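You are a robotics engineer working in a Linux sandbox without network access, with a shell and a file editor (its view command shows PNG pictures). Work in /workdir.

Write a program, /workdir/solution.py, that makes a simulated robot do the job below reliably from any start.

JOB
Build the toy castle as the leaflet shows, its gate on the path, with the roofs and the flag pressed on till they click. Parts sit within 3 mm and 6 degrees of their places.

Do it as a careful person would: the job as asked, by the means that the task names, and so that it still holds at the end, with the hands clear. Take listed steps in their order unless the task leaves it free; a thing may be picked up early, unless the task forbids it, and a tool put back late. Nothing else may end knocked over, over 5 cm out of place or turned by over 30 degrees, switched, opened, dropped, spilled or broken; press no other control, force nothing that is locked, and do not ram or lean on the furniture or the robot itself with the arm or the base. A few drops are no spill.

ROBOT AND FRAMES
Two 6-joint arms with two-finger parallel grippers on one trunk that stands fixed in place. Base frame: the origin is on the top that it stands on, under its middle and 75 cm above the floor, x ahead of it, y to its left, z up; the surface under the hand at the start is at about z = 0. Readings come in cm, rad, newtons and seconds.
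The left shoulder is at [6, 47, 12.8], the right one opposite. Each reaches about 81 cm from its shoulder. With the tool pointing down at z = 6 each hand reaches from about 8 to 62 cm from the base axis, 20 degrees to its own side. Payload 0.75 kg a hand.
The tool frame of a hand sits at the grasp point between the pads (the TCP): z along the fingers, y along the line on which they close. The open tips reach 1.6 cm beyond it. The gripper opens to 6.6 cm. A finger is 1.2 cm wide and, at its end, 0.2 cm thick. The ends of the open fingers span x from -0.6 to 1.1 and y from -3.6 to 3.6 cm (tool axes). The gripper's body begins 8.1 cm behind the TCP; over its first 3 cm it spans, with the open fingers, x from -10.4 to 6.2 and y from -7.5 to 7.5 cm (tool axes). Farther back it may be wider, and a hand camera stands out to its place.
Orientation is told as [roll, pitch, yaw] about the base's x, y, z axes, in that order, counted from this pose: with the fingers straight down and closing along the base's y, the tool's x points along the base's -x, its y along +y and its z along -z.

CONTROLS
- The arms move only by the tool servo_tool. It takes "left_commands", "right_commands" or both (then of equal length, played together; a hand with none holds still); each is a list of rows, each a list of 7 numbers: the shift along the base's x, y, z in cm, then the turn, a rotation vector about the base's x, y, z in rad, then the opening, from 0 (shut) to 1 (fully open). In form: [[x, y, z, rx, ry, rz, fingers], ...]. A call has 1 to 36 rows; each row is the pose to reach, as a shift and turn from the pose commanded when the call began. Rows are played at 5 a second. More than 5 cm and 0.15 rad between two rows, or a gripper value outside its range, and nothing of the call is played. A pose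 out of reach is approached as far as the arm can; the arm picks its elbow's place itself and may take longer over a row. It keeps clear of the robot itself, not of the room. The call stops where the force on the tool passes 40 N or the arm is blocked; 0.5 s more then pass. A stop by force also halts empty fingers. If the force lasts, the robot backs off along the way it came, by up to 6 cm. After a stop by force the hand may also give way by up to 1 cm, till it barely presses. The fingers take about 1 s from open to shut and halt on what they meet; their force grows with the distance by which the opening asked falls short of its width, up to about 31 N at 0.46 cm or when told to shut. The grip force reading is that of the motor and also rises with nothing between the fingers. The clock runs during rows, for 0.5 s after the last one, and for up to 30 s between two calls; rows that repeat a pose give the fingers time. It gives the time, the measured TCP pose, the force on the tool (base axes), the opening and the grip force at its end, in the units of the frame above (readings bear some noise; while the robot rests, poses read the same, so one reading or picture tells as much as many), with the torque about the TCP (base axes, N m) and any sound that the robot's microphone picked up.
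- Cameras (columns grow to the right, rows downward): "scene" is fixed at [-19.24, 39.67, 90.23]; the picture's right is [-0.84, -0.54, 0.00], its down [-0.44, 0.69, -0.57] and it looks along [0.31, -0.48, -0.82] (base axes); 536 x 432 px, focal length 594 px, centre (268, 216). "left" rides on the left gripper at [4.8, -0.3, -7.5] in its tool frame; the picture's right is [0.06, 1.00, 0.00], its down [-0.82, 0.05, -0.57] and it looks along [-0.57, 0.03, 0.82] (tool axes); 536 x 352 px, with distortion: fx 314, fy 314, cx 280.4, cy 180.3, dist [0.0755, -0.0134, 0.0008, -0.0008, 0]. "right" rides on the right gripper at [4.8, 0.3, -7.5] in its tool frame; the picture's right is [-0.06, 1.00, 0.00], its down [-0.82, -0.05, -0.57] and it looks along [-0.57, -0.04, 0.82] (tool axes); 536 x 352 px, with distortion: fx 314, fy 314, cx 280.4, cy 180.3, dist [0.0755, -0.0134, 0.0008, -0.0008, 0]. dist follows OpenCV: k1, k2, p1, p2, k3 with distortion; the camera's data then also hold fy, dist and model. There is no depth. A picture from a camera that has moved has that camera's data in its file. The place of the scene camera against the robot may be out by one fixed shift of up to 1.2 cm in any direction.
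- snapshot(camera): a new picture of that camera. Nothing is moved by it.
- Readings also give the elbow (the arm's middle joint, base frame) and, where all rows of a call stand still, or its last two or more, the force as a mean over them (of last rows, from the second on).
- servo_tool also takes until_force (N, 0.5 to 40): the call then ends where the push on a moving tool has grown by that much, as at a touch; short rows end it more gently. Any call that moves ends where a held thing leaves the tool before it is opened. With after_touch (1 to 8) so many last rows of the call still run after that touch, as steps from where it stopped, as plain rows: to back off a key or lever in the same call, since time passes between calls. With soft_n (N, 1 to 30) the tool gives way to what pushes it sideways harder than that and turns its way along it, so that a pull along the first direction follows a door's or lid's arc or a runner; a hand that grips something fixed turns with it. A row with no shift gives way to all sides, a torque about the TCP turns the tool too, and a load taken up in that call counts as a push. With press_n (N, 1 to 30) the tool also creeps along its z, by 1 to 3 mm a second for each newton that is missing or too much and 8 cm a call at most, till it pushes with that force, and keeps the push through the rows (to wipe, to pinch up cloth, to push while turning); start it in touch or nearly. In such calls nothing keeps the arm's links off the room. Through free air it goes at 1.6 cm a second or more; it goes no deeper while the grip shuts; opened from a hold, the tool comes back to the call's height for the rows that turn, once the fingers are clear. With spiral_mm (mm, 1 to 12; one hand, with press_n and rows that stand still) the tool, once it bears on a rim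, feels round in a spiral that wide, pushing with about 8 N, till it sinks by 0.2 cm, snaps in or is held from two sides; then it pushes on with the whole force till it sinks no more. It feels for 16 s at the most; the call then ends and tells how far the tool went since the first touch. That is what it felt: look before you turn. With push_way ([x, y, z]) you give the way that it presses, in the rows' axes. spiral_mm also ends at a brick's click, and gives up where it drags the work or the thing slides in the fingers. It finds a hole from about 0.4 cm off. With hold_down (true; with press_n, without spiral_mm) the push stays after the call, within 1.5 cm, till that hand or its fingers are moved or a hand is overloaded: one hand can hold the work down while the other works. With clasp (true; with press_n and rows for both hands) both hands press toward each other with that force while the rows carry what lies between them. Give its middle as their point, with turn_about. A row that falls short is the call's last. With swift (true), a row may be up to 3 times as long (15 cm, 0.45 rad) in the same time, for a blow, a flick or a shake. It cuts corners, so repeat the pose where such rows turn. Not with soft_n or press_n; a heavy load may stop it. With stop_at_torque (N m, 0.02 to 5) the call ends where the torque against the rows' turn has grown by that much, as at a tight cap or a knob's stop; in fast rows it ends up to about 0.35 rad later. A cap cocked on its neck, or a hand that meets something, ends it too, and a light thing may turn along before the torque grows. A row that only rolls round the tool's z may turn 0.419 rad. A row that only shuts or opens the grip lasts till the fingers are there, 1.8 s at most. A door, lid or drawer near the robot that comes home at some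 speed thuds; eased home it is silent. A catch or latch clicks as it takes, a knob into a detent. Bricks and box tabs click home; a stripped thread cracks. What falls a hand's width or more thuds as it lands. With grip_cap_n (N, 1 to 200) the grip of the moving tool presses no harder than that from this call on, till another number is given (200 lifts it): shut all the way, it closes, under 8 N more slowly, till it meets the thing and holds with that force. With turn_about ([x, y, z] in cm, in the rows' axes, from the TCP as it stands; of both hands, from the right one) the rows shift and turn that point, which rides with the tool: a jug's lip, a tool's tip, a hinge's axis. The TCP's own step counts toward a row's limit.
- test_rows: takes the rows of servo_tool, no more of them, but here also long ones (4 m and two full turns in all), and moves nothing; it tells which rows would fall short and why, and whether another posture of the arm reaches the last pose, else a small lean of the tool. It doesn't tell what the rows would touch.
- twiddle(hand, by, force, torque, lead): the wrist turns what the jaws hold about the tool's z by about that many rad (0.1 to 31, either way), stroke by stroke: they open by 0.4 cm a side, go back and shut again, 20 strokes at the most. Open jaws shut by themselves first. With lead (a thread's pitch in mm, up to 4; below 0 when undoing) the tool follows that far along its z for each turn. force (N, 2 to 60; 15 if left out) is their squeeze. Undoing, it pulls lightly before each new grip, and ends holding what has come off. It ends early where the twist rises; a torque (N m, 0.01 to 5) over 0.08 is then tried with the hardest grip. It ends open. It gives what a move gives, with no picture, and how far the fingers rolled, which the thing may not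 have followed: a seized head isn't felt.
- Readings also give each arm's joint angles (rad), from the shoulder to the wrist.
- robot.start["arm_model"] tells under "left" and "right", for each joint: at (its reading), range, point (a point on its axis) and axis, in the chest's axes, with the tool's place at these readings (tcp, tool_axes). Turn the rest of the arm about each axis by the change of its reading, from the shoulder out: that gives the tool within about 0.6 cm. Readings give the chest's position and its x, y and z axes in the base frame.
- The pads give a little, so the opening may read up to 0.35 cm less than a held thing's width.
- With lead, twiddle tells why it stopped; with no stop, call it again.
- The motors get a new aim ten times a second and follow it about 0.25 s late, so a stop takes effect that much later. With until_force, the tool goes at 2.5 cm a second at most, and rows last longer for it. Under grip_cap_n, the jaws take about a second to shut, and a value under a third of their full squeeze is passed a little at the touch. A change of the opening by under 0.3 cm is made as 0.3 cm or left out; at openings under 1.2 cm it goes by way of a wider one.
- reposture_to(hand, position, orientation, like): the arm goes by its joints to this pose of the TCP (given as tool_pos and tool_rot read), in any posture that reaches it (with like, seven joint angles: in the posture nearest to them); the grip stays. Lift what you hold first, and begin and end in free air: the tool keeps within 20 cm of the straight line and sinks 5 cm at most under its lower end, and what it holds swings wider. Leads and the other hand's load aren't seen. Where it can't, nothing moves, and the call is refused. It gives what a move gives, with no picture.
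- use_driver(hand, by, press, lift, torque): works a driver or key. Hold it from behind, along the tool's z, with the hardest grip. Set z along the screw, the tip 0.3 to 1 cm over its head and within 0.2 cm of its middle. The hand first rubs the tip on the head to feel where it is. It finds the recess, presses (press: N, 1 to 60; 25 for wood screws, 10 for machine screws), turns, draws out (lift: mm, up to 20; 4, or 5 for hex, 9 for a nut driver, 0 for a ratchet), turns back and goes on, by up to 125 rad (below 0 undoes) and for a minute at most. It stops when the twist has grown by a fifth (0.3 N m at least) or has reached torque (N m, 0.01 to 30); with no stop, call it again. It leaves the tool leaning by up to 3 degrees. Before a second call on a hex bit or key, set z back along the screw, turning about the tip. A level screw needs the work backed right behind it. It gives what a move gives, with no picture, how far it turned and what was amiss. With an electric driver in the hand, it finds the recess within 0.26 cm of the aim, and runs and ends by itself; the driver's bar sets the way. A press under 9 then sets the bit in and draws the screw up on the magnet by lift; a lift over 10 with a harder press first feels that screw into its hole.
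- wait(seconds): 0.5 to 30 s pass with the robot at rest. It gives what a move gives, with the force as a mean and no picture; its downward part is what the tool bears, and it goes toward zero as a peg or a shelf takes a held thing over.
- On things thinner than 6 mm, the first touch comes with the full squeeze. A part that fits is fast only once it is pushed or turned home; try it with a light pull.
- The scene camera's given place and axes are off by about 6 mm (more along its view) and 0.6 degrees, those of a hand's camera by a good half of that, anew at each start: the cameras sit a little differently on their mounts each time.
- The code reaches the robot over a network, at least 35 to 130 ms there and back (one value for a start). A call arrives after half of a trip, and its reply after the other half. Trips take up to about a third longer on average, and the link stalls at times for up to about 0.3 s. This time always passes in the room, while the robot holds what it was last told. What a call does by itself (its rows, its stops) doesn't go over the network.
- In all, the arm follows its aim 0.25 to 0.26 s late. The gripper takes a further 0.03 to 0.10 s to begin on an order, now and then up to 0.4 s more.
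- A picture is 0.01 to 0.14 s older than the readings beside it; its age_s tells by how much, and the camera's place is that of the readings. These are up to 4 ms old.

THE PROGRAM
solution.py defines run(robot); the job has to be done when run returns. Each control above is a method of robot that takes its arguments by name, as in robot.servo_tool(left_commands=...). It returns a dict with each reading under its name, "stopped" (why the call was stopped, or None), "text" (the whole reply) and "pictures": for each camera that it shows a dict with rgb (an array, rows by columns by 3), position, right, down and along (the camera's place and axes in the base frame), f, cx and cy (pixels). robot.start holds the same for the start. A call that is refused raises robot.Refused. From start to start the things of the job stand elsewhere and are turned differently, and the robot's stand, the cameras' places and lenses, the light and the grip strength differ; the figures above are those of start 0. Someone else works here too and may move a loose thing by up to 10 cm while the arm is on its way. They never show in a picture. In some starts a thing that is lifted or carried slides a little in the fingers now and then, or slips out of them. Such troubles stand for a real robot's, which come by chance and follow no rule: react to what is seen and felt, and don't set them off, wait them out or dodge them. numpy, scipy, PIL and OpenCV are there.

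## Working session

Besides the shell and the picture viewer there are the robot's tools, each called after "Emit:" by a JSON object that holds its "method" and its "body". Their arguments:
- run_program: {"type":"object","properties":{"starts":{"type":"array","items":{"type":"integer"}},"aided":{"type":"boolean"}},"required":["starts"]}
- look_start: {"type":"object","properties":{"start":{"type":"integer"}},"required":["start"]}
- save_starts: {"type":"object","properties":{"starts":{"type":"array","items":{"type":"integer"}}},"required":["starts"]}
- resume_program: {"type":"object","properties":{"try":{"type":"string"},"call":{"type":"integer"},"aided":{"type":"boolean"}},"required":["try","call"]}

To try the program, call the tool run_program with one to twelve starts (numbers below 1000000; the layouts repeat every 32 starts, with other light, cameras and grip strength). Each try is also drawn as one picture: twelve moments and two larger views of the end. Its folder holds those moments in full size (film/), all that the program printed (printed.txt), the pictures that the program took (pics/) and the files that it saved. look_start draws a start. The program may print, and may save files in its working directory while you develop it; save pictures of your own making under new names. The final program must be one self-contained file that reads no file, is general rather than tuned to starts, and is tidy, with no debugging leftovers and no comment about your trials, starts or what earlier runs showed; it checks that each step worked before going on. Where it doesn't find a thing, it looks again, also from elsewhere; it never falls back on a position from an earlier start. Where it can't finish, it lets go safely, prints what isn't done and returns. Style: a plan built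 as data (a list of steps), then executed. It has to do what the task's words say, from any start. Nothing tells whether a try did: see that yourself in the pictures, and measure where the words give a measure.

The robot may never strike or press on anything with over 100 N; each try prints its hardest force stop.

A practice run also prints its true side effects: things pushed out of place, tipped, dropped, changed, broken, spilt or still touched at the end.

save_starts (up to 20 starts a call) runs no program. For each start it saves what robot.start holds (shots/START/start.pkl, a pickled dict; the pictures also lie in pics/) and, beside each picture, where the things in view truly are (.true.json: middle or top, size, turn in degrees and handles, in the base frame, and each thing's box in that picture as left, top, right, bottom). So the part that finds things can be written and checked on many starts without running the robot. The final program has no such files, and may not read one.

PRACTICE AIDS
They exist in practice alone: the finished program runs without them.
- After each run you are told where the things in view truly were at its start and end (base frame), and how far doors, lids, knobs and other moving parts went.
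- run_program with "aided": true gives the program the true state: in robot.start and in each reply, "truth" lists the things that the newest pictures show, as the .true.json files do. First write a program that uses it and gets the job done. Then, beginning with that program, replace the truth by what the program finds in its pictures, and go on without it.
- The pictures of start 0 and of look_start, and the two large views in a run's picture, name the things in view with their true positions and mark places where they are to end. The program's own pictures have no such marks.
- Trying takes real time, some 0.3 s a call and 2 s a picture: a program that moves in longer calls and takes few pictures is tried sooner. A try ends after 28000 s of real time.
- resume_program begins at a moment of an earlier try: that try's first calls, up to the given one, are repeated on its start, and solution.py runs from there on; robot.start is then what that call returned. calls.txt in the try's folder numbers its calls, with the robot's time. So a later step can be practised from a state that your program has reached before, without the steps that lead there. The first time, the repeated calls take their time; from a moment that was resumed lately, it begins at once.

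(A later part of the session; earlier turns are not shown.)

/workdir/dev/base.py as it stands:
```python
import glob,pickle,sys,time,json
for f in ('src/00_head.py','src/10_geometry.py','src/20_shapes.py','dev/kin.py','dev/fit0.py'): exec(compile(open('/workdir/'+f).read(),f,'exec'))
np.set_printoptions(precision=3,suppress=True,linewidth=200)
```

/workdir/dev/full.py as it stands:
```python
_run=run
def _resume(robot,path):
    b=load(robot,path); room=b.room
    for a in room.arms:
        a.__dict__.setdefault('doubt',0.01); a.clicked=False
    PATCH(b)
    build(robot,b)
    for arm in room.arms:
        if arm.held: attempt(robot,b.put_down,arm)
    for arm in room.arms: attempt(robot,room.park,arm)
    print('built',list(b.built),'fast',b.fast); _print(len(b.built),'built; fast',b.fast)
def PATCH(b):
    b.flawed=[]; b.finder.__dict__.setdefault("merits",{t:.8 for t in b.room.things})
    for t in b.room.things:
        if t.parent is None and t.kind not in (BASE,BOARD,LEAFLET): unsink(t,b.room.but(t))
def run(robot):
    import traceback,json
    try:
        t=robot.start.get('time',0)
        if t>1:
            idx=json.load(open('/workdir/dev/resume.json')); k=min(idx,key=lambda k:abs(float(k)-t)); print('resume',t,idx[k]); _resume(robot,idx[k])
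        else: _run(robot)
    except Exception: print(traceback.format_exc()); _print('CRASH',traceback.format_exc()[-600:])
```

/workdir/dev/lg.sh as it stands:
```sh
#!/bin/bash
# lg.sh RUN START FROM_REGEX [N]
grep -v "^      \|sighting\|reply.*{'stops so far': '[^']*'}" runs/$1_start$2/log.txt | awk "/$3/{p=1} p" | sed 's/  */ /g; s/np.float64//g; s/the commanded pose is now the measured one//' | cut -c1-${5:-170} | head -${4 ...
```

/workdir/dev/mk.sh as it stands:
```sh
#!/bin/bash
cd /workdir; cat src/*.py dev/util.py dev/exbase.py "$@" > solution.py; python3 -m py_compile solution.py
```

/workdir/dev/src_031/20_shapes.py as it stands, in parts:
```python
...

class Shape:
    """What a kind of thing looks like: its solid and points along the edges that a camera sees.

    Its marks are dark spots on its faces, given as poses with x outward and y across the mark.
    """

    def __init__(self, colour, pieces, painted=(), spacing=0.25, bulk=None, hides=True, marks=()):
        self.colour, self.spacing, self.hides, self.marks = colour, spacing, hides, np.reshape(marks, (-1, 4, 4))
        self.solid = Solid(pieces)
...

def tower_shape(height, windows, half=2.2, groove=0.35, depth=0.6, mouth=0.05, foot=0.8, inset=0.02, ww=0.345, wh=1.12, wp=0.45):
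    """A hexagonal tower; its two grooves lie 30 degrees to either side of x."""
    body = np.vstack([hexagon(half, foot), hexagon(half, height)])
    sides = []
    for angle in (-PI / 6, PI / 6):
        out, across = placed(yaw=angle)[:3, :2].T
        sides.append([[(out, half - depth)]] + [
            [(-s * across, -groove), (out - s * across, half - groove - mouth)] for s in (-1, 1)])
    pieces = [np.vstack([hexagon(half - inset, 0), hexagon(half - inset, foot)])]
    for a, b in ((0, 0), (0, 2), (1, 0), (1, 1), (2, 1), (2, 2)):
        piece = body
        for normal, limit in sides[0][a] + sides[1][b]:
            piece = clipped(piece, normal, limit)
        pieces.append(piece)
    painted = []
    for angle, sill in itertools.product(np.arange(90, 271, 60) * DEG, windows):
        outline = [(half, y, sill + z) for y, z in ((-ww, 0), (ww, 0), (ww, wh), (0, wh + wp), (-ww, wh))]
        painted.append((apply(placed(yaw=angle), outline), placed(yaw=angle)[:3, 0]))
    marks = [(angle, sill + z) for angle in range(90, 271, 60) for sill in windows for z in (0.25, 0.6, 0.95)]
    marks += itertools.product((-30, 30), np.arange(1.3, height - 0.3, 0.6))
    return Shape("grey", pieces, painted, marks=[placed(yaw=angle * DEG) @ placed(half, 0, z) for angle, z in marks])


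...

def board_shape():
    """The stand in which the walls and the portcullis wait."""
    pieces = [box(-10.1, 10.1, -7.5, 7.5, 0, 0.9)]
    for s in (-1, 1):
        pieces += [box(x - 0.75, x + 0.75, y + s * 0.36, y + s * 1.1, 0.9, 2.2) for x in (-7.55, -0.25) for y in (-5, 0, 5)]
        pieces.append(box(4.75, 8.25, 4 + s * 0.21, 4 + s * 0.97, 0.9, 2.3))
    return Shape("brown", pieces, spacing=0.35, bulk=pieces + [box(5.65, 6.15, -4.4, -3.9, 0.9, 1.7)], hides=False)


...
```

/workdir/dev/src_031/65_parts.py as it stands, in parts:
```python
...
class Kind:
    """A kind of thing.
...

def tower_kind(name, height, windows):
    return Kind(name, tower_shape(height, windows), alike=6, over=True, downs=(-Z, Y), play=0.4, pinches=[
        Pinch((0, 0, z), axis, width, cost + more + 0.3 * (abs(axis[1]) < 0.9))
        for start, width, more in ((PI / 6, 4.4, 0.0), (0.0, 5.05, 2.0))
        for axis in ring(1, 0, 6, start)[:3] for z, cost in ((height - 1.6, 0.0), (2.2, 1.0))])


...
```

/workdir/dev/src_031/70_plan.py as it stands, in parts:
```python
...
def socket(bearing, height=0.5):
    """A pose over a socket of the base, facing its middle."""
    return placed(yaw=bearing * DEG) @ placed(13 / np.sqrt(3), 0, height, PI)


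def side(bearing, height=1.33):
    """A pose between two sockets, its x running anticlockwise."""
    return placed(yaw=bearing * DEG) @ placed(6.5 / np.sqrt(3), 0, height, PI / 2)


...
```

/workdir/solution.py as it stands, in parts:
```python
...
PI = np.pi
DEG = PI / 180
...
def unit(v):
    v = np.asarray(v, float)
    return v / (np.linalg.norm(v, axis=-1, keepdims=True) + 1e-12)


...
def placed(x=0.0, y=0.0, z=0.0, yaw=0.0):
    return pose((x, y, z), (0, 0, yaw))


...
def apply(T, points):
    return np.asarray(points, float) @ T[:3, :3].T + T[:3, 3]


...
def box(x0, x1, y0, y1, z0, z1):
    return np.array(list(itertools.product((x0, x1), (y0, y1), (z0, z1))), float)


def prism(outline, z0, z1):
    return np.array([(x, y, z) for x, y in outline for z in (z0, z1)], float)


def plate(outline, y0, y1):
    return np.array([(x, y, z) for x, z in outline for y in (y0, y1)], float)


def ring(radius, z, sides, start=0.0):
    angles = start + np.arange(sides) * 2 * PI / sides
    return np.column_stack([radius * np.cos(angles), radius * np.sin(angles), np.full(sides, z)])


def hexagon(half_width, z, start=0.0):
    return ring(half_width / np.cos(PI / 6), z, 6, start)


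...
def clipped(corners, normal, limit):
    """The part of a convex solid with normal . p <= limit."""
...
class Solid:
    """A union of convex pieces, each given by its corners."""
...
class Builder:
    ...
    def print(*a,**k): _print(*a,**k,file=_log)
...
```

```bash
cd /workdir && cp src/20_shapes.py dev/20_shapes_old.py && python3 - <<'EOF'
p='src/20_shapes.py'; s=open(p).read()
head=s[:s.index("def tower_shape")]
tail=s[s.index("def board_shape"):]
body='''def tower_shape(height, sills):
    """A hexagonal tower with windows at these heights; its two grooves lie 30 degrees to either side of x."""
    half, foot, groove, depth, chamfer = 2.2, 0.8, 0.35, 0.6, 0.05
    body = np.vstack([hexagon(half, foot), hexagon(half, height)])
    sides = []
    for angle in (-PI / 6, PI / 6):
        out, across = placed(yaw=angle)[:3, :2].T
        sides.append([[(out, half - depth)]] + [
            [(-s * across, -groove), (out - s * across, half - groove - chamfer)] for s in (-1, 1)])
    pieces = [np.vstack([hexagon(half - 0.02, 0), hexagon(half - 0.02, foot)])]
    for a, b in ((0, 0), (0, 2), (1, 0), (1, 1), (2, 1), (2, 2)):
        piece = body
        for normal, limit in sides[0][a] + sides[1][b]:
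            piece = clipped(piece, normal, limit)
        pieces.append(piece)
    window = np.array([(half, y, z) for y, z in ((-0.345, 0), (0.345, 0), (0.345, 1.12), (0, 1.57), (-0.345, 1.12))])
    windows = [placed(z=sill, yaw=angle * DEG) for angle in range(90, 271, 60) for sill in sills]
    marks = [T @ placed(half, 0, z) for T in windows for z in (0.25, 0.6, 0.95)]
    marks += [placed(yaw=angle) @ placed(half, 0, z) for angle in (-PI / 6, PI / 6) for z in np.arange(1.3, height - 0.3, 0.6)]
    return Shape("grey", pieces, [(apply(T, window), T[:3, 0]) for T in windows], marks=marks)


def base_shape():
    """The green plate with its three sockets; the path leaves it toward -y."""
    rim, opening, top, floor = 3.2, 2.275, 1.33, 0.5
    middles = ring(SPAN / np.sqrt(3), 0, 3, PI / 2)
    outline = np.vstack([hexagon(rim, 0, PI / 2) + middle for middle in middles])[:, :2]
    outline = outline[ConvexHull(outline).vertices]
    pieces = [prism(outline, 0, top), prism(outline, 0, floor)]
    for middle in middles:
        pieces[0] = clipped(pieces[0], unit(middle), np.linalg.norm(middle) - 1.2 * opening)
        corner = clipped(prism(outline, 0, top), -unit(middle), -3.0)
        pieces += [clipped(corner, -out, -out @ middle - opening) for out in ring(1, 0, 6)]
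    path = np.array([(x, y, top + 0.06) for x, y in ((-1.5, -6.8), (1.5, -6.8), (1.5, -0.8), (-1.5, -0.8))])
    return Shape("green", pieces, [(path, Z)], spacing=0.35, hides=False)


def merlon(x):
    return box(x - 0.485, x + 0.485, -0.3, 0.3, 0, 5.3)


def wall_shape():
    return Shape("tan", [box(-4.8, 4.8, -0.3, 0.3, 0, 4.5)] + [merlon(1.7 * k) for k in range(-2, 3)])


def gate_shape():
    """Two short walls and, between them, two arches with the slot for the portcullis."""
    wide, deep, high, slot, slit, arch = 2.5, 0.8, 5.8, 1.75, 0.21, 1.3
    bow = ring(arch, 0, 12)[:7, :2] + (0, 2.62)
    pieces, bulk = [], [box(-arch, arch, -deep, deep, 3.8, high)]
    for s in (-1, 1):
        pieces += [box(s * wide, s * 4.8, -0.3, 0.3, 0, 4.5), merlon(s * 3.4), box(s * slot, s * wide, -deep, deep, 0, high),
                   box(s * arch, s * wide, -deep, -slit, 0, high), box(s * arch, s * wide, slit, deep, 0, high)]
        pieces += [plate([a, b, (a[0], high), (b[0], high)], s * slit, s * deep) for a, b in zip(bow, bow[1:])]
        bulk += [box(s * wide, s * 4.8, -0.3, 0.3, 0, 5.3), box(s * arch, s * wide, -deep, deep, 0, high)]
    return Shape("tan", pieces, bulk=bulk)


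def portcullis_shape():
    """Of its grille, one row of holes tells which end is which."""
    hole = np.array([(-0.24, 0, -0.26), (0.24, 0, -0.26), (0.24, 0, 0.26), (-0.24, 0, 0.26)])
    holes = [(hole + (x, s * 0.15, 1.8), s * Y) for x in (-1.05, -0.35, 0.35, 1.05) for s in (-1, 1)]
    return Shape("black", [box(-1.7, 1.7, -0.15, 0.15, 0, 7.4)], holes, spacing=0.15)


def roof_shape(colour, top, crown, pin=0.0):
    """A pointed roof on a short skirt; a pin of this radius may stand on it."""
    pieces = [np.vstack([hexagon(2.6, 0), hexagon(2.6, 0.9), hexagon(crown, top)])]
    if pin:
        pieces.append(np.vstack([ring(pin, top, 16), ring(pin, 4.9, 16)]))
    return Shape(colour, pieces)


def flag_shape():
    """A cup, a pole and a pennant, which points along x."""
    pieces = [np.vstack([ring(0.65, 0, 16), ring(0.65, 1.05, 16), ring(0.24, 1.46, 16)]),
              np.vstack([ring(0.24, 1.46, 16), ring(0.24, 5.2, 16), ring(0.08, 5.4, 16)]),
              plate([(0, 3.13), (2.98, 4.07), (0, 5.02)], -0.12, 0.12)]
    return Shape("yellow", pieces, spacing=0.15, bulk=pieces)


'''
head=head.replace('''class Shape:''','''SPAN = 13.0  # from tower to tower
PATH = Solid([box(-1.5, 1.5, -6.8, -0.8, 1.3, 1.4)])


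class Shape:''')
open(p,'w').write(head+body+tail)
p='src/70_plan.py'; s=open(p).read()
s=s.replace("placed(13 / np.sqrt(3)","placed(SPAN / np.sqrt(3)").replace("placed(6.5 / np.sqrt(3)","placed(SPAN / 2 / np.sqrt(3)")
open(p,'w').write(s)
p='src/65_parts.py'; s=open(p).read()
s=s.replace("def tower_kind(name, height, windows):\n    return Kind(name, tower_shape(height, windows)","def tower_kind(name, height, sills):\n    return Kind(name, tower_shape(height, sills)")
open(p,'w').write(s)
EOF
cat > dev/t72.py <<'EOF'
exec(open('/workdir/dev/lib.py').read())
ns=dict(globals()); exec(open('/workdir/dev/20_shapes_old.py').read(),ns)
for n,a in (('tower_shape',(10.4,[4.3,7.35])),('base_shape',()),('wall_shape',()),('gate_shape',()),('portcullis_shape',()),('roof_shape',('red',)),('flag_shape',())):
    kw=dict(top=4.2,crown=.56,pin=.21) if n=='roof_shape' else {}
    A,B=globals()[n](*a,**kw),ns[n](*a,**kw)
    print(n,len(A.points),len(B.points),cKDTree(A.points).query(B.points)[0].max().round(4),np.abs(A.marks-B.marks).max(initial=0), len(A.solid.corners),len(B.solid.corners))
EOF
python3 dev/t72.py
cat > dev/release.py <<'EOF'
import ast,glob,builtins,symtable,re,sys
text=''.join(open(f).read() for f in sorted(glob.glob('/workdir/src/*.py')))
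text=''.join(l for l in text.splitlines(True) if not l.rstrip().endswith('#DEV'))
assert 'DEV' not in text
out=sys.argv[1] if len(sys.argv)>1 else '/workdir/solution.py'
open(out,'w').write(text); compile(text,out,'exec')
top=symtable.symtable(text,out,'exec'); known={s.get_name() for s in top.get_symbols() if s.is_assigned() or s.is_imported() or s.is_namespace()}|set(dir(builtins))
def frees(t): return {s.get_name() for c in t.get_children() for s in c.get_symbols() if s.is_free()}|{n for c in t.get_children() for n in frees(c)}
def walk(t):
    for s in t.get_symbols():
        n=s.get_name()
        if s.is_global() and s.is_referenced() and n not in known: print('undefined',n,t.get_name(),t.get_lineno())
        if t.get_type()=='function' and s.is_local() and not s.is_referenced() and n not in frees(t) and n not in('_','self','.0'): print('unused local',n,t.get_name(),t.get_lineno())
        if t.get_type()=='function' and s.is_local() and n in known and n not in dir(builtins): print('shadows',n,t.get_name(),t.get_lineno())
    for c in t.get_children(): walk(c)
walk(top)
words=re.findall(r'\w+',text)
for node in ast.walk(ast.parse(text)):
    names=[node.name] if isinstance(node,(ast.FunctionDef,ast.ClassDef)) else [node.attr] if isinstance(node,ast.Attribute) and isinstance(node.ctx,ast.Store) else []
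    for n in names:
        if words.count(n)<2: print('never used',n)
for n in known-set(dir(builtins)):
    if words.count(n)<2: print('never used',n)
L=text.splitlines(); print(len(L),'lines; over 120:',sum(len(l)>120 for l in L),'over 130:',sum(len(l)>130 for l in L))
EOF
python3 dev/release.py /tmp/rel.py
```

```text
tower_shape 852 852 0.0 0.0 112 112
base_shape 565 565 0.0 0.0 234 234
wall_shape 316 316 0.0 0.0 48 48
gate_shape 580 580 0.0 0.0 176 176
portcullis_shape 392 392 0.0 0.0 8 8
roof_shape 330 330 0.0 0.0 50 50
flag_shape 721 721 0.0 0.0 102 102
shadows x frame 48
shadows y frame 48
shadows x placed 60
shadows y placed 60
shadows yaw placed 60
shadows spacing toward 99
unused local z0 prism 151
unused local z1 prism 151
shadows x prism 151
shadows y prism 151
unused local y0 plate 155
unused local y1 plate 155
shadows x plate 155
shadows y plate 155
shadows radius ring 159
shadows piece __init__ 191
shadows spacing creases 221
shadows piece creases 221
unused local point creases 221
shadows step creases 221
shadows spacing skin 240
shadows piece skin 240
shadows extra __init__ 256
shadows spacing along_line 262
shadows spacing __init__ 283
unused local normal __init__ 283
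shadows piece body 306
unused local sills tower_shape 325
unused local groove tower_shape 325
unused local chamfer tower_shape 325
unused local across tower_shape 325
shadows piece tower_shape 325
unused local window tower_shape 325
shadows y tower_shape 325
unused local rim base_shape 347
shadows top base_shape 347
unused local corner base_shape 347
shadows x base_shape 347
shadows y base_shape 347
shadows x merlon 362
unused local hole portcullis_shape 383
shadows x portcullis_shape 383
shadows top roof_shape 390
shadows x board_shape 406
shadows y board_shape 406
shadows x leaflet_shape 415
shadows y leaflet_shape 415
shadows side __init__ 437
shadows x joints 459
shadows y joints 459
unused local hand jacobian 471
unused local sign finger_shape 496
shadows sign finger_shape 496
unused local width gripper 519
shadows sign gripper 519
unused local tools hand_clouds 524
unused local widths hand_clouds 524
unused local fingers hand_clouds 524
shadows sign hand_clouds 524
shadows side __init__ 561
unused local tool solids 598
unused local weight lag 618
shadows step steer 677
shadows step advance 694
shadows piece genexpr 820
unused local eye past_fingers 826
unused local screens coverage 859
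shadows step coverage 859
shadows toward visible 864
shadows sign slopes 888
shadows merit nearest_edge 936
unused local back covered 976
unused local point open_toward 981
unused local eye open_toward 981
shadows step lattice 1001
shadows x lattice 1001
shadows y lattice 1001
unused local but solids_of 1008
unused local things seek 1017
unused local slack seek 1017
unused local point seek 1017
unused local things fit 1043
shadows step fit 1043
shadows x misfits 1119
unused local back misfits 1119
shadows x residuals 1127
shadows yaw tilted 1151
shadows toward tilted 1151
shadows side __init__ 1159
shadows step floor 1172
shadows x usable_floor 1177
shadows y usable_floor 1177
unused local kind all_of 1185
unused local thing but 1188
unused local thing forget 1191
unused local but obstacles 1207
shadows yaw gazes 1314
shadows toward gazes 1314
unused local shape __init__ 1403
shadows y __init__ 1403
unused local alike __init__ 1434
shadows x genexpr 1473
shadows x genexpr 1474
shadows x genexpr 1476
shadows x genexpr 1477
shadows x genexpr 1478
shadows x genexpr 1479
unused local name around 1522
unused local height around 1522
shadows x around 1522
shadows yaw genexpr 1547
shadows extra picks 1570
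shadows yaw picks 1570
shadows step puts 1603
unused local top puts 1603
shadows top puts 1603
unused local going hands_apart 1619
unused local step __init__ 1724
shadows step __init__ 1724
unused local seat __init__ 1724
unused local trial outlook 1746
unused local shunned pick 1753
unused local tools pick 1753
shadows step recognise 1839
unused local point best_views 1893
unused local sides look_round 1917
shadows step identify 1957
unused local height identify 1957
unused local misfits calibrate_on_base 2100
shadows yaw calibrate_on_base 2100
unused local y find_leaflet 2119
shadows y find_leaflet 2119
shadows yaw find_leaflet 2119
shadows step open_steps 2214
shadows step seat 2217
unused local there face 2254
shadows step take 2319
shadows step nudge 2340
unused local choice nudge 2340
unused local cost nudge 2340
unused local step foreseeing 2376
shadows step foreseeing 2376
unused local gone foreseeing 2376
unused local number clear_site 2384
shadows step clear_site 2384
shadows step make_room 2398
shadows step put_down 2436
shadows step genexpr 2445
shadows step lookout 2460
shadows step watch 2478
shadows step set_in 2502
shadows attempt set_in 2502
unused local rim end_at 2513
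shadows step misplaced 2576
unused local one lambda 2586
shadows step look_round 2595
shadows step inspect 2598
shadows step bring 2616
shadows step go_on 2637
shadows step genexpr 2643
unused local done run 2693
shadows step run 2693
never used run
never used run
2706 lines; over 120: 49 over 130: 7
```

```bash
cd /workdir && python3 - <<'EOF'
p='dev/release.py'; s=open(p).read()
s=s.replace("""        if t.get_type()=='function' and s.is_local() and not s.is_referenced() and n not in frees(t) and n not in('_','self','.0'): print('unused local',n,t.get_name(),t.get_lineno())
        if t.get_type()=='function' and s.is_local() and n in known and n not in dir(builtins): print('shadows',n,t.get_name(),t.get_lineno())
""","")
s=s.replace("words=re.findall","""for f in ast.walk(ast.parse(text)):
    if isinstance(f,ast.FunctionDef):
        N=[n for n in ast.walk(f) if isinstance(n,ast.Name)]
        for n in ({n.id for n in N if isinstance(n.ctx,ast.Store)}|{a.arg for a in f.args.args})-{n.id for n in N if isinstance(n.ctx,ast.Load)}-{'_','self'}: print('unused local',n,f.name,f.lineno)
words=re.findall""")
open(p,'w').write(s)
EOF
python3 dev/release.py /tmp/rel.py; dev/mk.sh dev/full.py; cat dev/scan.sh
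```

```text
unused local hand jacobian 471
unused local misfits calibrate_on_base 2100
never used run
never used run
2706 lines; over 120: 49 over 130: 7
#!/bin/bash
# scan.sh RUN [regex]
for d in /workdir/runs/$1_start*; do echo "== ${d##*_}: $(grep -c blocked $d/log.txt) blocked, $(grep -c handover $d/log.txt) handovers, $(grep SAVED $d/log.txt | tail -1)"; grep -n "${2:-Setback\|blocked\|Looking\|CRASH\|Not done\|clearing\|put down\|nudge\|turned otherwise\|left the tool\|passed its limit}" $d/log.txt | sed 's/  */ /g' | cut -c1-130; done
```

Emit:
{"method": "run_program", "body": {"starts": [224,225,226,227,228,229,230,231,232,233,234,235]}}

```text
start 224: the program ran to its end; ended at 1236 s after 945 calls; force stops 0; side effects: none; picture: runs/041_start224/film.png
truly, at the start (base frame, cm): castle base middle [26.9, -5.2, 0.7], turned 169.0 degrees; short tower middle [33.3, 12.7, 3.9], turned -153.0 degrees; short tower middle [38.5, 38.5, 3.9], turned 137.0 degrees; tall tower middle [9.3, 2.7, 5.2], turned -165.0 degrees; castle wall middle [28.7, -27.1, 3.6], turned -86.0 degrees; castle wall middle [33.7, -26.8, 3.6], turned -86.0 degrees; gate wall middle [9.9, -22.4, 2.9], turned 79.0 degrees; portcullis middle [38.3, -36.8, 4.6], turned -86.0 degrees; tower roof middle [46.0, 26.9, 2.5], turned 130.0 degrees; tower roof middle [19.9, 16.3, 2.5], turned 117.0 degrees; tower roof middle [27.4, 27.6, 2.5], turned -93.0 degrees; toy flag middle [26.6, -39.3, 0.9], turned -105.0 degrees; slotted board middle [34.0, -30.7, 1.2], turned -86.0 degrees; leaflet middle [54.9, -13.1, 13.3], turned -86.0 degrees
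truly, at the end (base frame, cm): castle base middle [27.4, -5.4, 0.7], turned 169.0 degrees; short tower middle [34.8, -1.0, 4.4], turned -161.0 degrees; short tower middle [22.1, 1.4, 4.4], turned -40.0 degrees; tall tower middle [26.4, -10.9, 5.7], turned 79.0 degrees; castle wall middle [30.6, -5.9, 4.0], turned -130.0 degrees; castle wall middle [24.3, -4.8, 4.0], turned -71.0 degrees; gate wall middle [28.5, 0.2, 4.2], turned 169.0 degrees; portcullis middle [28.5, 0.2, 5.0], turned 169.0 degrees; tower roof middle [22.1, 1.4, 10.2], turned -100.0 degrees; tower roof middle [34.8, -1.0, 10.2], turned -160.0 degrees; tower roof middle [26.4, -10.9, 12.8], turned 79.0 degrees; toy flag middle [26.6, -9.7, 17.2], turned 79.0 degrees; slotted board middle [33.8, -30.7, 1.2], turned -86.0 degrees

start 225: the program ran to its end; ended at 1283 s after 997 calls; force stops 0; side effects: none; picture: runs/041_start225/film.png
truly, at the start (base frame, cm): castle base middle [26.4, -2.9, 0.7], turned -87.0 degrees; short tower middle [42.5, 12.3, 3.9], turned 165.0 degrees; short tower middle [31.9, 29.5, 3.9], turned -112.0 degrees; tall tower middle [29.1, 21.7, 5.2], turned -69.0 degrees; castle wall middle [25.3, -29.5, 3.6], turned -90.0 degrees; castle wall middle [30.3, -29.5, 3.6], turned -90.0 degrees; gate wall middle [8.2, -30.6, 2.9], turned -39.0 degrees; portcullis middle [34.2, -39.9, 4.6], turned -90.0 degrees; tower roof middle [11.2, 7.6, 2.5], turned -91.0 degrees; tower roof middle [23.5, 30.4, 2.5], turned -102.0 degrees; tower roof middle [46.5, 37.6, 2.5], turned -72.0 degrees; toy flag middle [42.3, -41.2, 0.4], turned -99.0 degrees; leaflet middle [59.6, -12.2, 13.3], turned -89.0 degrees; slotted board middle [30.3, -33.4,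 1.2], turned -90.0 degrees
truly, at the end (base frame, cm): castle base middle [26.5, -3.4, 0.7], turned -88.0 degrees; short tower middle [20.6, 2.9, 4.4], turned -58.0 degrees; short tower middle [21.1, -10.1, 4.4], turned 63.0 degrees; tall tower middle [32.1, -3.1, 5.7], turned -178.0 degrees; castle wall middle [26.4, -0.1, 4.0], turned 152.0 degrees; castle wall middle [26.6, -6.5, 4.0], turned 32.0 degrees; gate wall middle [20.8, -3.6, 4.2], turned -88.0 degrees; portcullis middle [20.9, -3.5, 5.0], turned -88.0 degrees; tower roof middle [20.6, 2.9, 10.2], turned -58.0 degrees; tower roof middle [21.1, -10.1, 10.2], turned 4.0 degrees; tower roof middle [32.1, -3.1, 12.8], turned -118.0 degrees; toy flag middle [30.9, -3.2, 17.2], turned -177.0 degrees; slotted board middle [30.1, -33.5, 1.2], turned -89.0 degrees

start 226: the program ran to its end; ended at 1094 s after 876 calls; force stops 0; side effects: none; picture: runs/041_start226/film.png
truly, at the start (base frame, cm): castle base middle [30.1, -7.9, 0.7], turned -105.0 degrees; short tower middle [47.5, 17.3, 3.9], turned -1.0 degrees; short tower middle [39.6, 26.7, 3.9], turned -3.0 degrees; tall tower middle [54.8, 28.6, 5.2], turned -173.0 degrees; castle wall middle [28.4, -33.2, 3.6], turned -74.0 degrees; castle wall middle [33.2, -31.8, 3.6], turned -74.0 degrees; gate wall middle [15.1, -18.8, 2.9], turned 168.0 degrees; portcullis middle [39.8, -40.7, 4.6], turned -74.0 degrees; tower roof middle [21.2, 9.7, 2.5], turned -164.0 degrees; tower roof middle [29.1, 24.9, 2.5], turned -106.0 degrees; tower roof middle [28.7, 37.1, 2.5], turned 103.0 degrees; leaflet middle [56.4, -13.5, 13.3], turned -88.0 degrees; slotted board middle [34.3, -35.5, 1.2], turned -74.0 degrees
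truly, at the end (base frame, cm): castle base middle [30.5, -7.7, 0.7], turned -105.0 degrees; short tower middle [26.7, 0.0, 4.4], turned -73.0 degrees; short tower middle [23.4, -12.6, 4.4], turned 45.0 degrees; tall tower middle [35.9, -9.2, 5.7], turned 165.0 degrees; castle wall middle [31.4, -4.6, 4.0], turned 135.0 degrees; castle wall middle [29.7, -10.8, 4.0], turned -165.0 degrees; gate wall middle [25.1, -6.3, 4.2], turned 75.0 degrees; portcullis middle [25.1, -6.3, 5.0], turned -105.0 degrees; tower roof middle [26.7, 0.0, 10.2], turned 107.0 degrees; tower roof middle [23.4, -12.6, 10.2], turned 105.0 degrees; tower roof middle [35.9, -9.2, 12.8], turned -15.0 degrees; toy flag middle [34.8, -8.9, 17.2], turned 165.0 degrees; slotted board middle [34.0, -35.6, 1.2], turned -74.0 degrees

start 227: the program ran to its end; ended at 1085 s after 806 calls; force stops 0; side effects: none; picture: runs/041_start227/film.png
truly, at the start (base frame, cm): castle base middle [27.7, -4.8, 0.7], turned -91.0 degrees; short tower middle [28.7, 44.0, 3.9], turned 149.0 degrees; short tower middle [33.6, 26.0, 3.9], turned -109.0 degrees; tall tower middle [24.3, 21.4, 5.2], turned -10.0 degrees; castle wall middle [21.0, -35.8, 3.6], turned -75.0 degrees; castle wall middle [25.8, -34.5, 3.6], turned -75.0 degrees; gate wall middle [17.9, -17.7, 2.9], turned 178.0 degrees; portcullis middle [32.3, -43.5, 4.6], turned -75.0 degrees; tower roof middle [11.1, 3.5, 2.5], turned -171.0 degrees; tower roof middle [16.5, 28.4, 2.5], turned -94.0 degrees; tower roof middle [28.3, 12.9, 2.5], turned -129.0 degrees; leaflet middle [58.5, 4.0, 13.3], turned -81.0 degrees; slotted board middle [26.9, -38.2, 1.2], turned -75.0 degrees
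truly, at the end (base frame, cm): castle base middle [27.6, -4.9, 0.7], turned -91.0 degrees; short tower middle [21.9, -11.3, 4.4], turned 59.0 degrees; short tower middle [22.0, 1.7, 4.4], turned -60.0 degrees; tall tower middle [33.2, -4.9, 5.7], turned 179.0 degrees; castle wall middle [27.6, -1.6, 4.0], turned 149.0 degrees; castle wall middle [27.6, -8.1, 4.0], turned 30.0 degrees; gate wall middle [22.0, -4.8, 4.2], turned 89.0 degrees; portcullis middle [22.0, -4.7, 5.0], turned -91.0 degrees; tower roof middle [22.0, 1.7, 10.2], turned -179.0 degrees; tower roof middle [21.9, -11.3, 10.2], turned -1.0 degrees; tower roof middle [33.2, -4.9, 12.8], turned -1.0 degrees; toy flag middle [32.0, -4.9, 17.2], turned 180.0 degrees; slotted board middle [26.6, -38.3, 1.2], turned -75.0 degrees

start 228: the program ran to its end; ended at 1057 s after 839 calls; force stops 0; side effects: none; picture: runs/041_start228/film.png
truly, at the start (base frame, cm): castle base middle [24.1, -4.9, 0.7], turned -93.0 degrees; short tower middle [36.6, 19.7, 3.9], turned -10.0 degrees; short tower middle [33.0, 9.4, 3.9], turned -179.0 degrees; tall tower middle [23.7, 16.3, 5.2], turned 114.0 degrees; castle wall middle [23.9, -31.2, 3.6], turned -95.0 degrees; castle wall middle [28.8, -31.7, 3.6], turned -95.0 degrees; gate wall middle [24.4, -19.7, 2.9], turned -27.0 degrees; portcullis middle [31.7, -42.4, 4.6], turned -95.0 degrees; tower roof middle [14.7, 14.5, 2.5], turned -110.0 degrees; tower roof middle [9.0, 22.8, 2.5], turned 89.0 degrees; tower roof middle [21.7, 32.4, 2.5], turned -132.0 degrees; toy flag middle [36.4, -18.4, 0.4], turned 72.0 degrees; leaflet middle [52.5, -14.1, 13.3], turned -89.0 degrees; slotted board middle [28.5, -35.6, 1.2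], turned -95.0 degrees
truly, at the end (base frame, cm): castle base middle [24.0, -5.1, 0.7], turned -93.0 degrees; short tower middle [18.0, -11.3, 4.4], turned 57.0 degrees; short tower middle [18.7, 1.7, 4.4], turned -64.0 degrees; tall tower middle [29.6, -5.4, 5.7], turned 177.0 degrees; castle wall middle [24.2, -1.8, 4.0], turned 147.0 degrees; castle wall middle [23.7, -8.3, 4.0], turned 27.0 degrees; gate wall middle [18.3, -4.8, 4.2], turned -93.0 degrees; portcullis middle [18.2, -4.7, 5.0], turned 87.0 degrees; tower roof middle [18.7, 1.7, 10.2], turned -124.0 degrees; tower roof middle [18.0, -11.3, 10.2], turned 118.0 degrees; tower roof middle [29.6, -5.4, 12.8], turned 117.0 degrees; toy flag middle [28.4, -5.4, 17.2], turned 178.0 degrees; slotted board middle [28.1, -35.6, 1.2], turned -96.0 degrees; leaflet middle [52.5, -14.1, 13.3], turned -89.0 degrees

start 229: the program ran to its end; ended at 1148 s after 833 calls; force stops 0; side effects: none; picture: runs/041_start229/film.png
truly, at the start (base frame, cm): castle base middle [25.8, -5.4, 0.7], turned 147.0 degrees; short tower middle [30.7, 38.1, 3.9], turned -171.0 degrees; short tower middle [13.8, 35.6, 3.9], turned -177.0 degrees; tall tower middle [34.6, 19.8, 5.2], turned 133.0 degrees; castle wall middle [29.8, -29.9, 3.6], turned -102.0 degrees; castle wall middle [34.7, -30.9, 3.6], turned -102.0 degrees; gate wall middle [10.6, -10.6, 2.9], turned -155.0 degrees; portcullis middle [36.3, -41.9, 4.6], turned -102.0 degrees; tower roof middle [28.2, 30.1, 2.5], turned 54.0 degrees; tower roof middle [42.5, 37.7, 2.5], turned -108.0 degrees; tower roof middle [26.7, 19.8, 2.5], turned 98.0 degrees; toy flag middle [31.5, -18.5, 0.4], turned 10.0 degrees; slotted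 board middle [33.9, -34.7, 1.2], turned -102.0 degrees; leaflet middle [56.9, 1.0, 13.3], turned -76.0 degrees
truly, at the end (base frame, cm): castle base middle [25.9, -5.8, 0.7], turned 148.0 degrees; short tower middle [34.3, -4.5, 4.4], turned 178.0 degrees; short tower middle [23.3, 2.4, 4.4], turned -63.0 degrees; tall tower middle [22.8, -10.6, 5.7], turned 58.0 degrees; castle wall middle [28.6, -7.6, 4.0], turned 28.0 degrees; castle wall middle [23.0, -4.1, 4.0], turned -92.0 degrees; gate wall middle [28.9, -1.1, 4.2], turned 148.0 degrees; portcullis middle [28.9, -1.1, 5.0], turned -32.0 degrees; tower roof middle [34.3, -4.5, 10.2], turned -121.0 degrees; tower roof middle [23.3, 2.4, 10.2], turned 176.0 degrees; tower roof middle [22.8, -10.6, 12.8], turned 179.0 degrees; toy flag middle [23.5, -9.6, 17.2], turned 57.0 degrees; slotted board middle [33.6, -34.8, 1.2], turned -102.0 degrees

start 230: the program ran to its end; ended at 1097 s after 842 calls; force stops 0; side effects: none; picture: runs/041_start230/film.png
truly, at the start (base frame, cm): castle base middle [27.3, -10.2, 0.7], turned -4.0 degrees; short tower middle [26.5, 6.0, 3.9], turned -135.0 degrees; short tower middle [48.6, 25.4, 3.9], turned 106.0 degrees; tall tower middle [33.5, 23.4, 5.2], turned 32.0 degrees; castle wall middle [26.8, -29.1, 3.6], turned -91.0 degrees; castle wall middle [31.8, -29.3, 3.6], turned -91.0 degrees; gate wall middle [11.9, -28.4, 2.9], turned 31.0 degrees; portcullis middle [35.5, -39.7, 4.6], turned -91.0 degrees; tower roof middle [39.1, 33.7, 2.5], turned -18.0 degrees; tower roof middle [21.8, 16.9, 2.5], turned -168.0 degrees; tower roof middle [10.1, 19.3, 2.5], turned -14.0 degrees; toy flag middle [23.6, -51.6, 0.4], turned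 98.0 degrees; leaflet middle [54.0, -12.4, 13.3], turned -93.0 degrees; slotted board middle [31.7, -33.2, 1.2], turned -91.0 degrees
truly, at the end (base frame, cm): castle base middle [27.7, -10.2, 0.7], turned -5.0 degrees; short tower middle [20.7, -15.3, 4.4], turned 25.0 degrees; short tower middle [33.7, -16.4, 4.4], turned 145.0 degrees; tall tower middle [28.1, -4.5, 5.7], turned -95.0 degrees; castle wall middle [24.4, -9.9, 4.0], turned -124.0 degrees; gate wall middle [27.2, -15.8, 4.2], turned -4.0 degrees; portcullis middle [27.3, -15.8, 5.0], turned 176.0 degrees; tower roof middle [20.7, -15.3, 10.2], turned 145.0 degrees; tower roof middle [33.7, -16.4, 10.2], turned -95.0 degrees; tower roof middle [28.1, -4.5, 12.8], turned 25.0 degrees; toy flag middle [28.0, -5.7, 17.2], turned -95.0 degrees; slotted board middle [31.7, -33.2, 1.2], turned -91.0 degrees

start 231: the program ran to its end; ended at 1211 s after 855 calls; force stops 0; side effects: none; picture: runs/041_start231/film.png
truly, at the start (base frame, cm): castle base middle [26.8, 1.8, 0.7], turned 103.0 degrees; short tower middle [47.5, 30.3, 3.9], turned 22.0 degrees; short tower middle [40.1, 42.9, 3.9], turned -75.0 degrees; tall tower middle [17.0, 37.6, 5.2], turned -121.0 degrees; castle wall middle [25.3, -19.5, 3.6], turned -90.0 degrees; castle wall middle [30.3, -19.5, 3.6], turned -90.0 degrees; gate wall middle [18.1, -31.2, 2.9], turned -100.0 degrees; portcullis middle [34.2, -29.9, 4.6], turned -90.0 degrees; tower roof middle [37.4, 24.9, 2.5], turned -73.0 degrees; tower roof middle [18.1, 18.9, 2.5], turned -65.0 degrees; tower roof middle [33.8, 34.3, 2.5], turned 71.0 degrees; toy flag middle [48.0, -33.6, 0.4], turned -80.0 degrees; slotted board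 middle [30.3, -23.4, 1.2], turned -90.0 degrees; leaflet middle [54.1, -3.6, 13.3], turned -96.0 degrees
truly, at the end (base frame, cm): castle base middle [27.0, 1.5, 0.7], turned 102.0 degrees; short tower middle [33.9, -3.7, 4.4], turned 132.0 degrees; short tower middle [31.1, 9.0, 4.4], turned -108.0 degrees; tall tower middle [21.5, 0.2, 5.7], turned 13.0 degrees; castle wall middle [27.7, -1.7, 4.0], turned -18.0 degrees; castle wall middle [26.3, 4.7, 4.0], turned -138.0 degrees; gate wall middle [32.5, 2.7, 4.2], turned 103.0 degrees; portcullis middle [32.5, 2.7, 5.0], turned -77.0 degrees; tower roof middle [31.1, 9.0, 10.2], turned 132.0 degrees; tower roof middle [33.9, -3.7, 10.2], turned 13.0 degrees; tower roof middle [21.5, 0.2, 12.8], turned -107.0 degrees; toy flag middle [22.7, 0.5, 17.2], turned 13.0 degrees; slotted board middle [30.1, -23.5, 1.2], turned -89.0 degrees

start 232: the program ran to its end; ended at 1070 s after 848 calls; force stops 0; side effects: none; picture: runs/041_start232/film.png
truly, at the start (base frame, cm): castle base middle [22.4, 3.7, 0.7], turned 149.0 degrees; short tower middle [27.5, 31.9, 3.9], turned 94.0 degrees; short tower middle [39.9, 33.2, 3.9], turned 55.0 degrees; tall tower middle [34.4, 24.5, 5.2], turned -69.0 degrees; castle wall middle [23.6, -17.1, 3.6], turned -91.0 degrees; castle wall middle [28.6, -17.2, 3.6], turned -91.0 degrees; gate wall middle [39.1, -35.6, 0.8], turned 75.0 degrees; portcullis middle [32.3, -27.7, 4.6], turned -91.0 degrees; tower roof middle [19.8, 25.0, 2.5], turned -19.0 degrees; tower roof middle [32.6, 43.6, 2.5], turned 176.0 degrees; tower roof middle [5.6, 28.8, 2.5], turned 174.0 degrees; toy flag middle [50.9, -41.6, 0.4], turned -102.0 degrees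; slotted board middle [28.5, -21.1, 1.2], turned -91.0 degrees; leaflet middle [58.3, 2.7, 13.3], turned -80.0 degrees
truly, at the end (base frame, cm): castle base middle [22.5, 3.4, 0.7], turned 149.0 degrees; short tower middle [31.0, 4.9, 4.4], turned 179.0 degrees; short tower middle [19.8, 11.6, 4.4], turned -60.0 degrees; tall tower middle [19.7, -1.5, 5.7], turned 60.0 degrees; castle wall middle [25.3, 1.7, 4.0], turned -150.0 degrees; castle wall middle [19.7, 5.0, 4.0], turned -91.0 degrees; gate wall middle [25.4, 8.2, 4.2], turned -31.0 degrees; portcullis middle [25.4, 8.2, 5.0], turned -31.0 degrees; tower roof middle [31.0, 4.9, 10.2], turned 120.0 degrees; tower roof middle [19.8, 11.6, 10.2], turned -59.0 degrees; tower roof middle [19.7, -1.5, 12.8], turned -120.0 degrees; toy flag middle [20.3, -0.5, 17.2], turned 59.0 degrees; slotted board middle [28.5, -21.1, 1.2], turned -91.0 degrees

start 233: the program ran to its end; ended at 1206 s after 956 calls; force stops 0; side effects: none; picture: runs/041_start233/film.png
truly, at the start (base frame, cm): castle base middle [29.9, -3.0, 0.7], turned -116.0 degrees; short tower middle [19.4, 43.9, 3.9], turned -80.0 degrees; short tower middle [11.8, 30.6, 3.9], turned 41.0 degrees; tall tower middle [56.1, 21.3, 5.2], turned -23.0 degrees; castle wall middle [21.9, -28.2, 3.6], turned -85.0 degrees; castle wall middle [26.9, -27.8, 3.6], turned -85.0 degrees; gate wall middle [22.3, -47.2, 0.9], turned -112.0 degrees; tower roof middle [28.4, 26.7, 2.5], turned 102.0 degrees; tower roof middle [8.1, 13.1, 2.5], turned -98.0 degrees; tower roof middle [37.9, 25.6, 2.5], turned 37.0 degrees; toy flag middle [46.3, -36.1, 0.4], turned -79.0 degrees; slotted board middle [27.2, -31.6, 1.2],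 turned -85.0 degrees; leaflet middle [58.9, -8.5, 13.3], turned -86.0 degrees
truly, at the end (base frame, cm): castle base middle [29.9, -2.7, 0.7], turned -115.0 degrees; short tower middle [27.7, 5.6, 4.4], turned -85.0 degrees; short tower middle [22.1, -6.1, 4.4], turned 35.0 degrees; tall tower middle [35.0, -5.1, 5.7], turned 154.0 degrees; castle wall middle [31.3, 0.2, 4.0], turned -55.0 degrees; castle wall middle [28.5, -5.6, 4.0], turned 4.0 degrees; gate wall middle [24.9, -0.3, 4.2], turned -116.0 degrees; portcullis middle [24.9, -0.3, 5.0], turned -115.0 degrees; tower roof middle [27.7, 5.6, 10.2], turned 35.0 degrees; tower roof middle [22.1, -6.1, 10.2], turned -85.0 degrees; tower roof middle [35.0, -5.1, 12.8], turned 34.0 degrees; toy flag middle [33.9, -4.6, 17.2], turned 156.0 degrees; slotted board middle [26.9, -31.8, 1.2], turned -85.0 degrees

start 234: the program ran to its end; ended at 1338 s after 1013 calls; force stops 0; side effects: none; picture: runs/041_start234/film.png
truly, at the start (base frame, cm): castle base middle [29.2, -5.7, 0.7], turned -172.0 degrees; short tower middle [52.2, 28.0, 3.9], turned 47.0 degrees; short tower middle [15.5, 19.0, 3.9], turned 24.0 degrees; tall tower middle [31.8, 27.4, 5.2], turned 66.0 degrees; castle wall middle [21.0, -31.5, 3.6], turned -78.0 degrees; castle wall middle [25.8, -30.4, 3.6], turned -78.0 degrees; gate wall middle [31.1, -49.0, 2.9], turned 110.0 degrees; portcullis middle [31.8, -39.7, 4.6], turned -78.0 degrees; tower roof middle [14.3, 27.9, 2.5], turned 53.0 degrees; tower roof middle [24.2, 44.3, 2.5], turned 34.0 degrees; tower roof middle [21.6, 10.0, 2.5], turned -5.0 degrees; toy flag middle [41.6, -25.9, 0.4], turned 74.0 degrees; leaflet middle [56.5, -3.9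, 13.3], turned -94.0 degrees; slotted board middle [26.7, -34.2, 1.2], turned -78.0 degrees
truly, at the end (base frame, cm): castle base middle [29.5, -6.2, 0.7], turned -171.0 degrees; short tower middle [35.1, 0.3, 4.4], turned -141.0 degrees; short tower middle [22.3, -1.6, 4.4], turned -22.0 degrees; tall tower middle [30.4, -11.8, 5.7], turned 99.0 degrees; castle wall middle [32.7, -5.8, 4.0], turned -112.0 degrees; castle wall middle [26.3, -6.8, 4.0], turned 129.0 degrees; gate wall middle [28.7, -0.7, 4.2], turned -171.0 degrees; portcullis middle [28.7, -0.7, 5.0], turned -171.0 degrees; tower roof middle [22.3, -1.6, 10.2], turned 97.0 degrees; tower roof middle [35.1, 0.3, 10.2], turned -141.0 degrees; tower roof middle [30.4, -11.8, 12.8], turned -141.0 degrees; toy flag middle [30.1, -10.7, 17.2], turned 106.0 degrees; slotted board middle [25.5, -35.3, 1.2], turned -70.0 degrees

start 235: the program ran to its end; ended at 1153 s after 903 calls; force stops 0; side effects: none; picture: runs/041_start235/film.png
truly, at the start (base frame, cm): castle base middle [22.4, 6.1, 0.7], turned 175.0 degrees; short tower middle [38.5, 24.8, 3.9], turned -173.0 degrees; short tower middle [6.4, 15.5, 3.9], turned 107.0 degrees; tall tower middle [29.8, 26.4, 5.2], turned -73.0 degrees; castle wall middle [19.6, -25.5, 3.6], turned -69.0 degrees; castle wall middle [24.3, -23.7, 3.6], turned -69.0 degrees; gate wall middle [48.2, -26.7, 2.9], turned 169.0 degrees; tower roof middle [36.7, 36.5, 2.5], turned -148.0 degrees; tower roof middle [24.7, 47.5, 2.5], turned 67.0 degrees; tower roof middle [15.3, 36.1, 2.5], turned 78.0 degrees; toy flag middle [21.0, -16.8, 0.8], turned -132.0 degrees; leaflet middle [55.2, 3.3, 13.3], turned -90.0 degrees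; slotted board middle [25.7, -27.4, 1.2], turned -69.0 degrees
truly, at the end (base frame, cm): castle base middle [22.5, 5.8, 0.7], turned 175.0 degrees; short tower middle [16.6, 12.0, 4.4], turned -35.0 degrees; short tower middle [29.6, 10.8, 4.4], turned -154.0 degrees; tall tower middle [22.0, 0.2, 5.7], turned 85.0 degrees; castle wall middle [25.8, 5.5, 4.0], turned -126.0 degrees; castle wall middle [19.3, 6.1, 4.0], turned 115.0 degrees; gate wall middle [23.1, 11.4, 4.2], turned 175.0 degrees; portcullis middle [23.1, 11.4, 5.0], turned -5.0 degrees; tower roof middle [29.6, 10.8, 10.2], turned 26.0 degrees; tower roof middle [16.6, 12.0, 10.2], turned 24.0 degrees; tower roof middle [22.0, 0.2, 12.8], turned 145.0 degrees; toy flag middle [22.1, 1.4, 17.2], turned 85.0 degrees; slotted board middle [25.4, -27.5, 1.2], turned -69.0 degrees
```

```bash
cd /workdir; dev/scan.sh 041; dev/lg.sh 041 234 '.' 400 170 | tail -42
```

```text
== start224: 2 blocked, 1 handovers, SAVED 13 t 1206.6 cpu 120 things 14
137: put down [ 37.5 -12.5 0. 0. 0. 68.18]
152:Setback: the tall tower has to be gripped anew, squarely
398:Setback: the portcullis is not where it was
437: blocked at 4.57
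452: blocked at 5.98
== start225: 4 blocked, 1 handovers, SAVED 11 t 1256.3 cpu 133 things 14
34:===== clearing dark roof left 1.1548379216662839 5.8696486862310975
47: put down [ 41.5 1.5 0. -0. -0. 161.4]
211: blocked at 8.69
312: blocked at 6.69
413: blocked at 6.29
433: blocked at 6.5
== start226: 2 blocked, 0 handovers, SAVED 11 t 1068.1 cpu 104 things 14
144: blocked at 0.59
265: blocked at 8.25
== start227: 1 blocked, 0 handovers, SAVED 11 t 1057.9 cpu 104 things 14
369: blocked at 5.11
== start228: 1 blocked, 0 handovers, SAVED 11 t 1033.3 cpu 101 things 14
400: blocked at 5.8
== start229: 0 blocked, 1 handovers, SAVED 11 t 1126.4 cpu 146 things 14
== start230: 0 blocked, 1 handovers, SAVED 11 t 1074.0 cpu 107 things 14
== start231: 2 blocked, 1 handovers, SAVED 11 t 1161.8 cpu 110 things 14
371: blocked at 5.4
405: blocked at 2.28
== start232: 1 blocked, 2 handovers, SAVED 11 t 1044.2 cpu 100 things 14
488: blocked at 0.53
== start233: 1 blocked, 4 handovers, SAVED 11 t 1181.1 cpu 116 things 14
325: blocked at 6.48
== start234: 6 blocked, 1 handovers, SAVED 12 t 1309.4 cpu 136 things 14
273: blocked at 8.78
313: blocked at 6.33
332: blocked at 8.68
476: blocked at 6.22
488: blocked at 5.58
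502: blocked at 5.83
535:Setback: the dark roof is not where it was
== start235: 0 blocked, 3 handovers, SAVED 12 t 1126.3 cpu 114 things 14
121:Setback: the short tower is not where it was
 reply left 1130.1 {'heard': 'snap'}
 p -0.7 -0.1 z -2.0 P 21.2 w5.13 [ 1. -6. 22.] [-45. -10. 8.]
SAVED 10 t 1134.0 cpu 123 things 14
===== red roof pick right 1.6 [ 0.05 -0.08 1.82 -148.44 85.7 19.54]
 [120] t1142 spot 0.83 0.84 [-0.2 -0.14 0.01 -0.14 -0.13 1.43]
 [121] t1145 spot 0.72 0.78 [ 0.02 -0.03 0. -0.02 -0.01 0.13]
 gripped 5.11 5.2 [-0.02 0.02 -0.03 0.05 0.03 -0.4 ] 32.8
 put 0.1 0.0
 [122] t1172 watch [0.74 0.77 0.81] [ 0.17 0.19 0.16 0.58 -0.18 -0.81]
 sunk 0.19 False
 p 0.1 0.1 z -0.1 P 13.6 w5.11 [ 4. 9. 14.] [ 2. -2. 0.]
 p 0.1 -0.1 z -0.2 P 15.0 w5.11 [ 4. 11. 16.] [ 7. -6. 3.]
 p 0.2 0.0 z -0.4 P 16.0 w5.11 [ 4. 9. 17.] [ 9. -7. 2.]
 p 0.3 0.1 z -0.4 P 18.0 w5.11 [ 4. 9. 19.] [11. -9. 3.]
 reply right 1191.3 {'heard': 'snap'}
 p -0.2 -0.3 z -1.0 P 17.5 w5.11 [ 1. 7. 19.] [10. -9. 3.]
SAVED 11 t 1196.1 cpu 127 things 14
===== flag pick right 6.2 [ 0. 1.25 0.17 46.72 46.72 -80.93]
 [125] t1208 spot 0.79 0.82 [ 0.08 -0.03 0.15 0.72 -0.14 0.78]
 [126] t1211 spot 0.81 0.83 [-0.01 0. -0.03 -0.02 -0.27 -0.22]
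 gripped 1.21 1.3 [ 0.01 -0.13 -0.18 -0.23 -0.06 0.44] 32.9
 handover 4.9 [ 0.6 0. 3.15 166.3 0. -68.88] [ 25.32 15.17 19.1 -74.53 -72.6 -116.45]
 [127] t1239 spot 0.74 0.78 [ 0.02 0.26 -0.03 0.13 0.74 3.41]
 [128] t1243 spot 0.88 0.86 [-0.02 -0.06 0.01 -0.06 -0.79 -3.98]
 gripped 0.32 0.48 [-0.04 0. -0.02 -0. 0.19 0.14] 33.0
 put 1.2 0.0
 [129] t1281 watch [0.73 0.8 0.75] [ 0.14 -0.24 -0.22 -0.09 -0.31 -6.27]
 reply left 1305.5 {'heard': 'snap'}
 sunk 0.03 True
SAVED 12 t 1309.4 cpu 136 things 14
 [132] t1331 seated tall tower 0.86 0.13 [-0.05 -0.07 0.11 -0.35 -0.12 -0.29]
 [132] t1331 seated left tower 0.83 0.18 [ 0.03 0.1 0.17 0.53 -0.17 0.33]
 [132] t1331 seated right tower 0.71 0.18 [ 0.01 -0.01 0.18 0.27 0.12 -1.07]
 [132] t1331 seated left wall 0.84 0.11 [-0.08 0.14 0.03 1.73 -0.04 -0.38]
 [132] t1331 seated right wall 0.85 0.07 [0.06 0.03 0.02 1.11 0.1 0. ]
 [132] t1331 seated gate 0.91 0.1 [ 0.03 0.1 0.04 0.07 -0.06 -0.15]
 [132] t1331 seated portcullis 0.73 0.14 [-0.05 0.16 0.05 0.44 0.39 1.28]
 [132] t1331 seated left roof 0.78 0.12 [-0. 0.04 0.11 -0.24 0.14 0.37]
 [132] t1331 seated right roof 0.85 0.12 [ 0.02 -0.04 0.11 -0.06 0.15 -1.91]
 [132] t1331 seated red roof 0.87 0.12 [-0.08 0. 0.09 0.34 -0.06 -0.59]
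 [132] t1331 seated flag 0.9 0.16 [-0.08 -0.05 0.11 -0.46 -0.12 4.85]
The castle is built.
```

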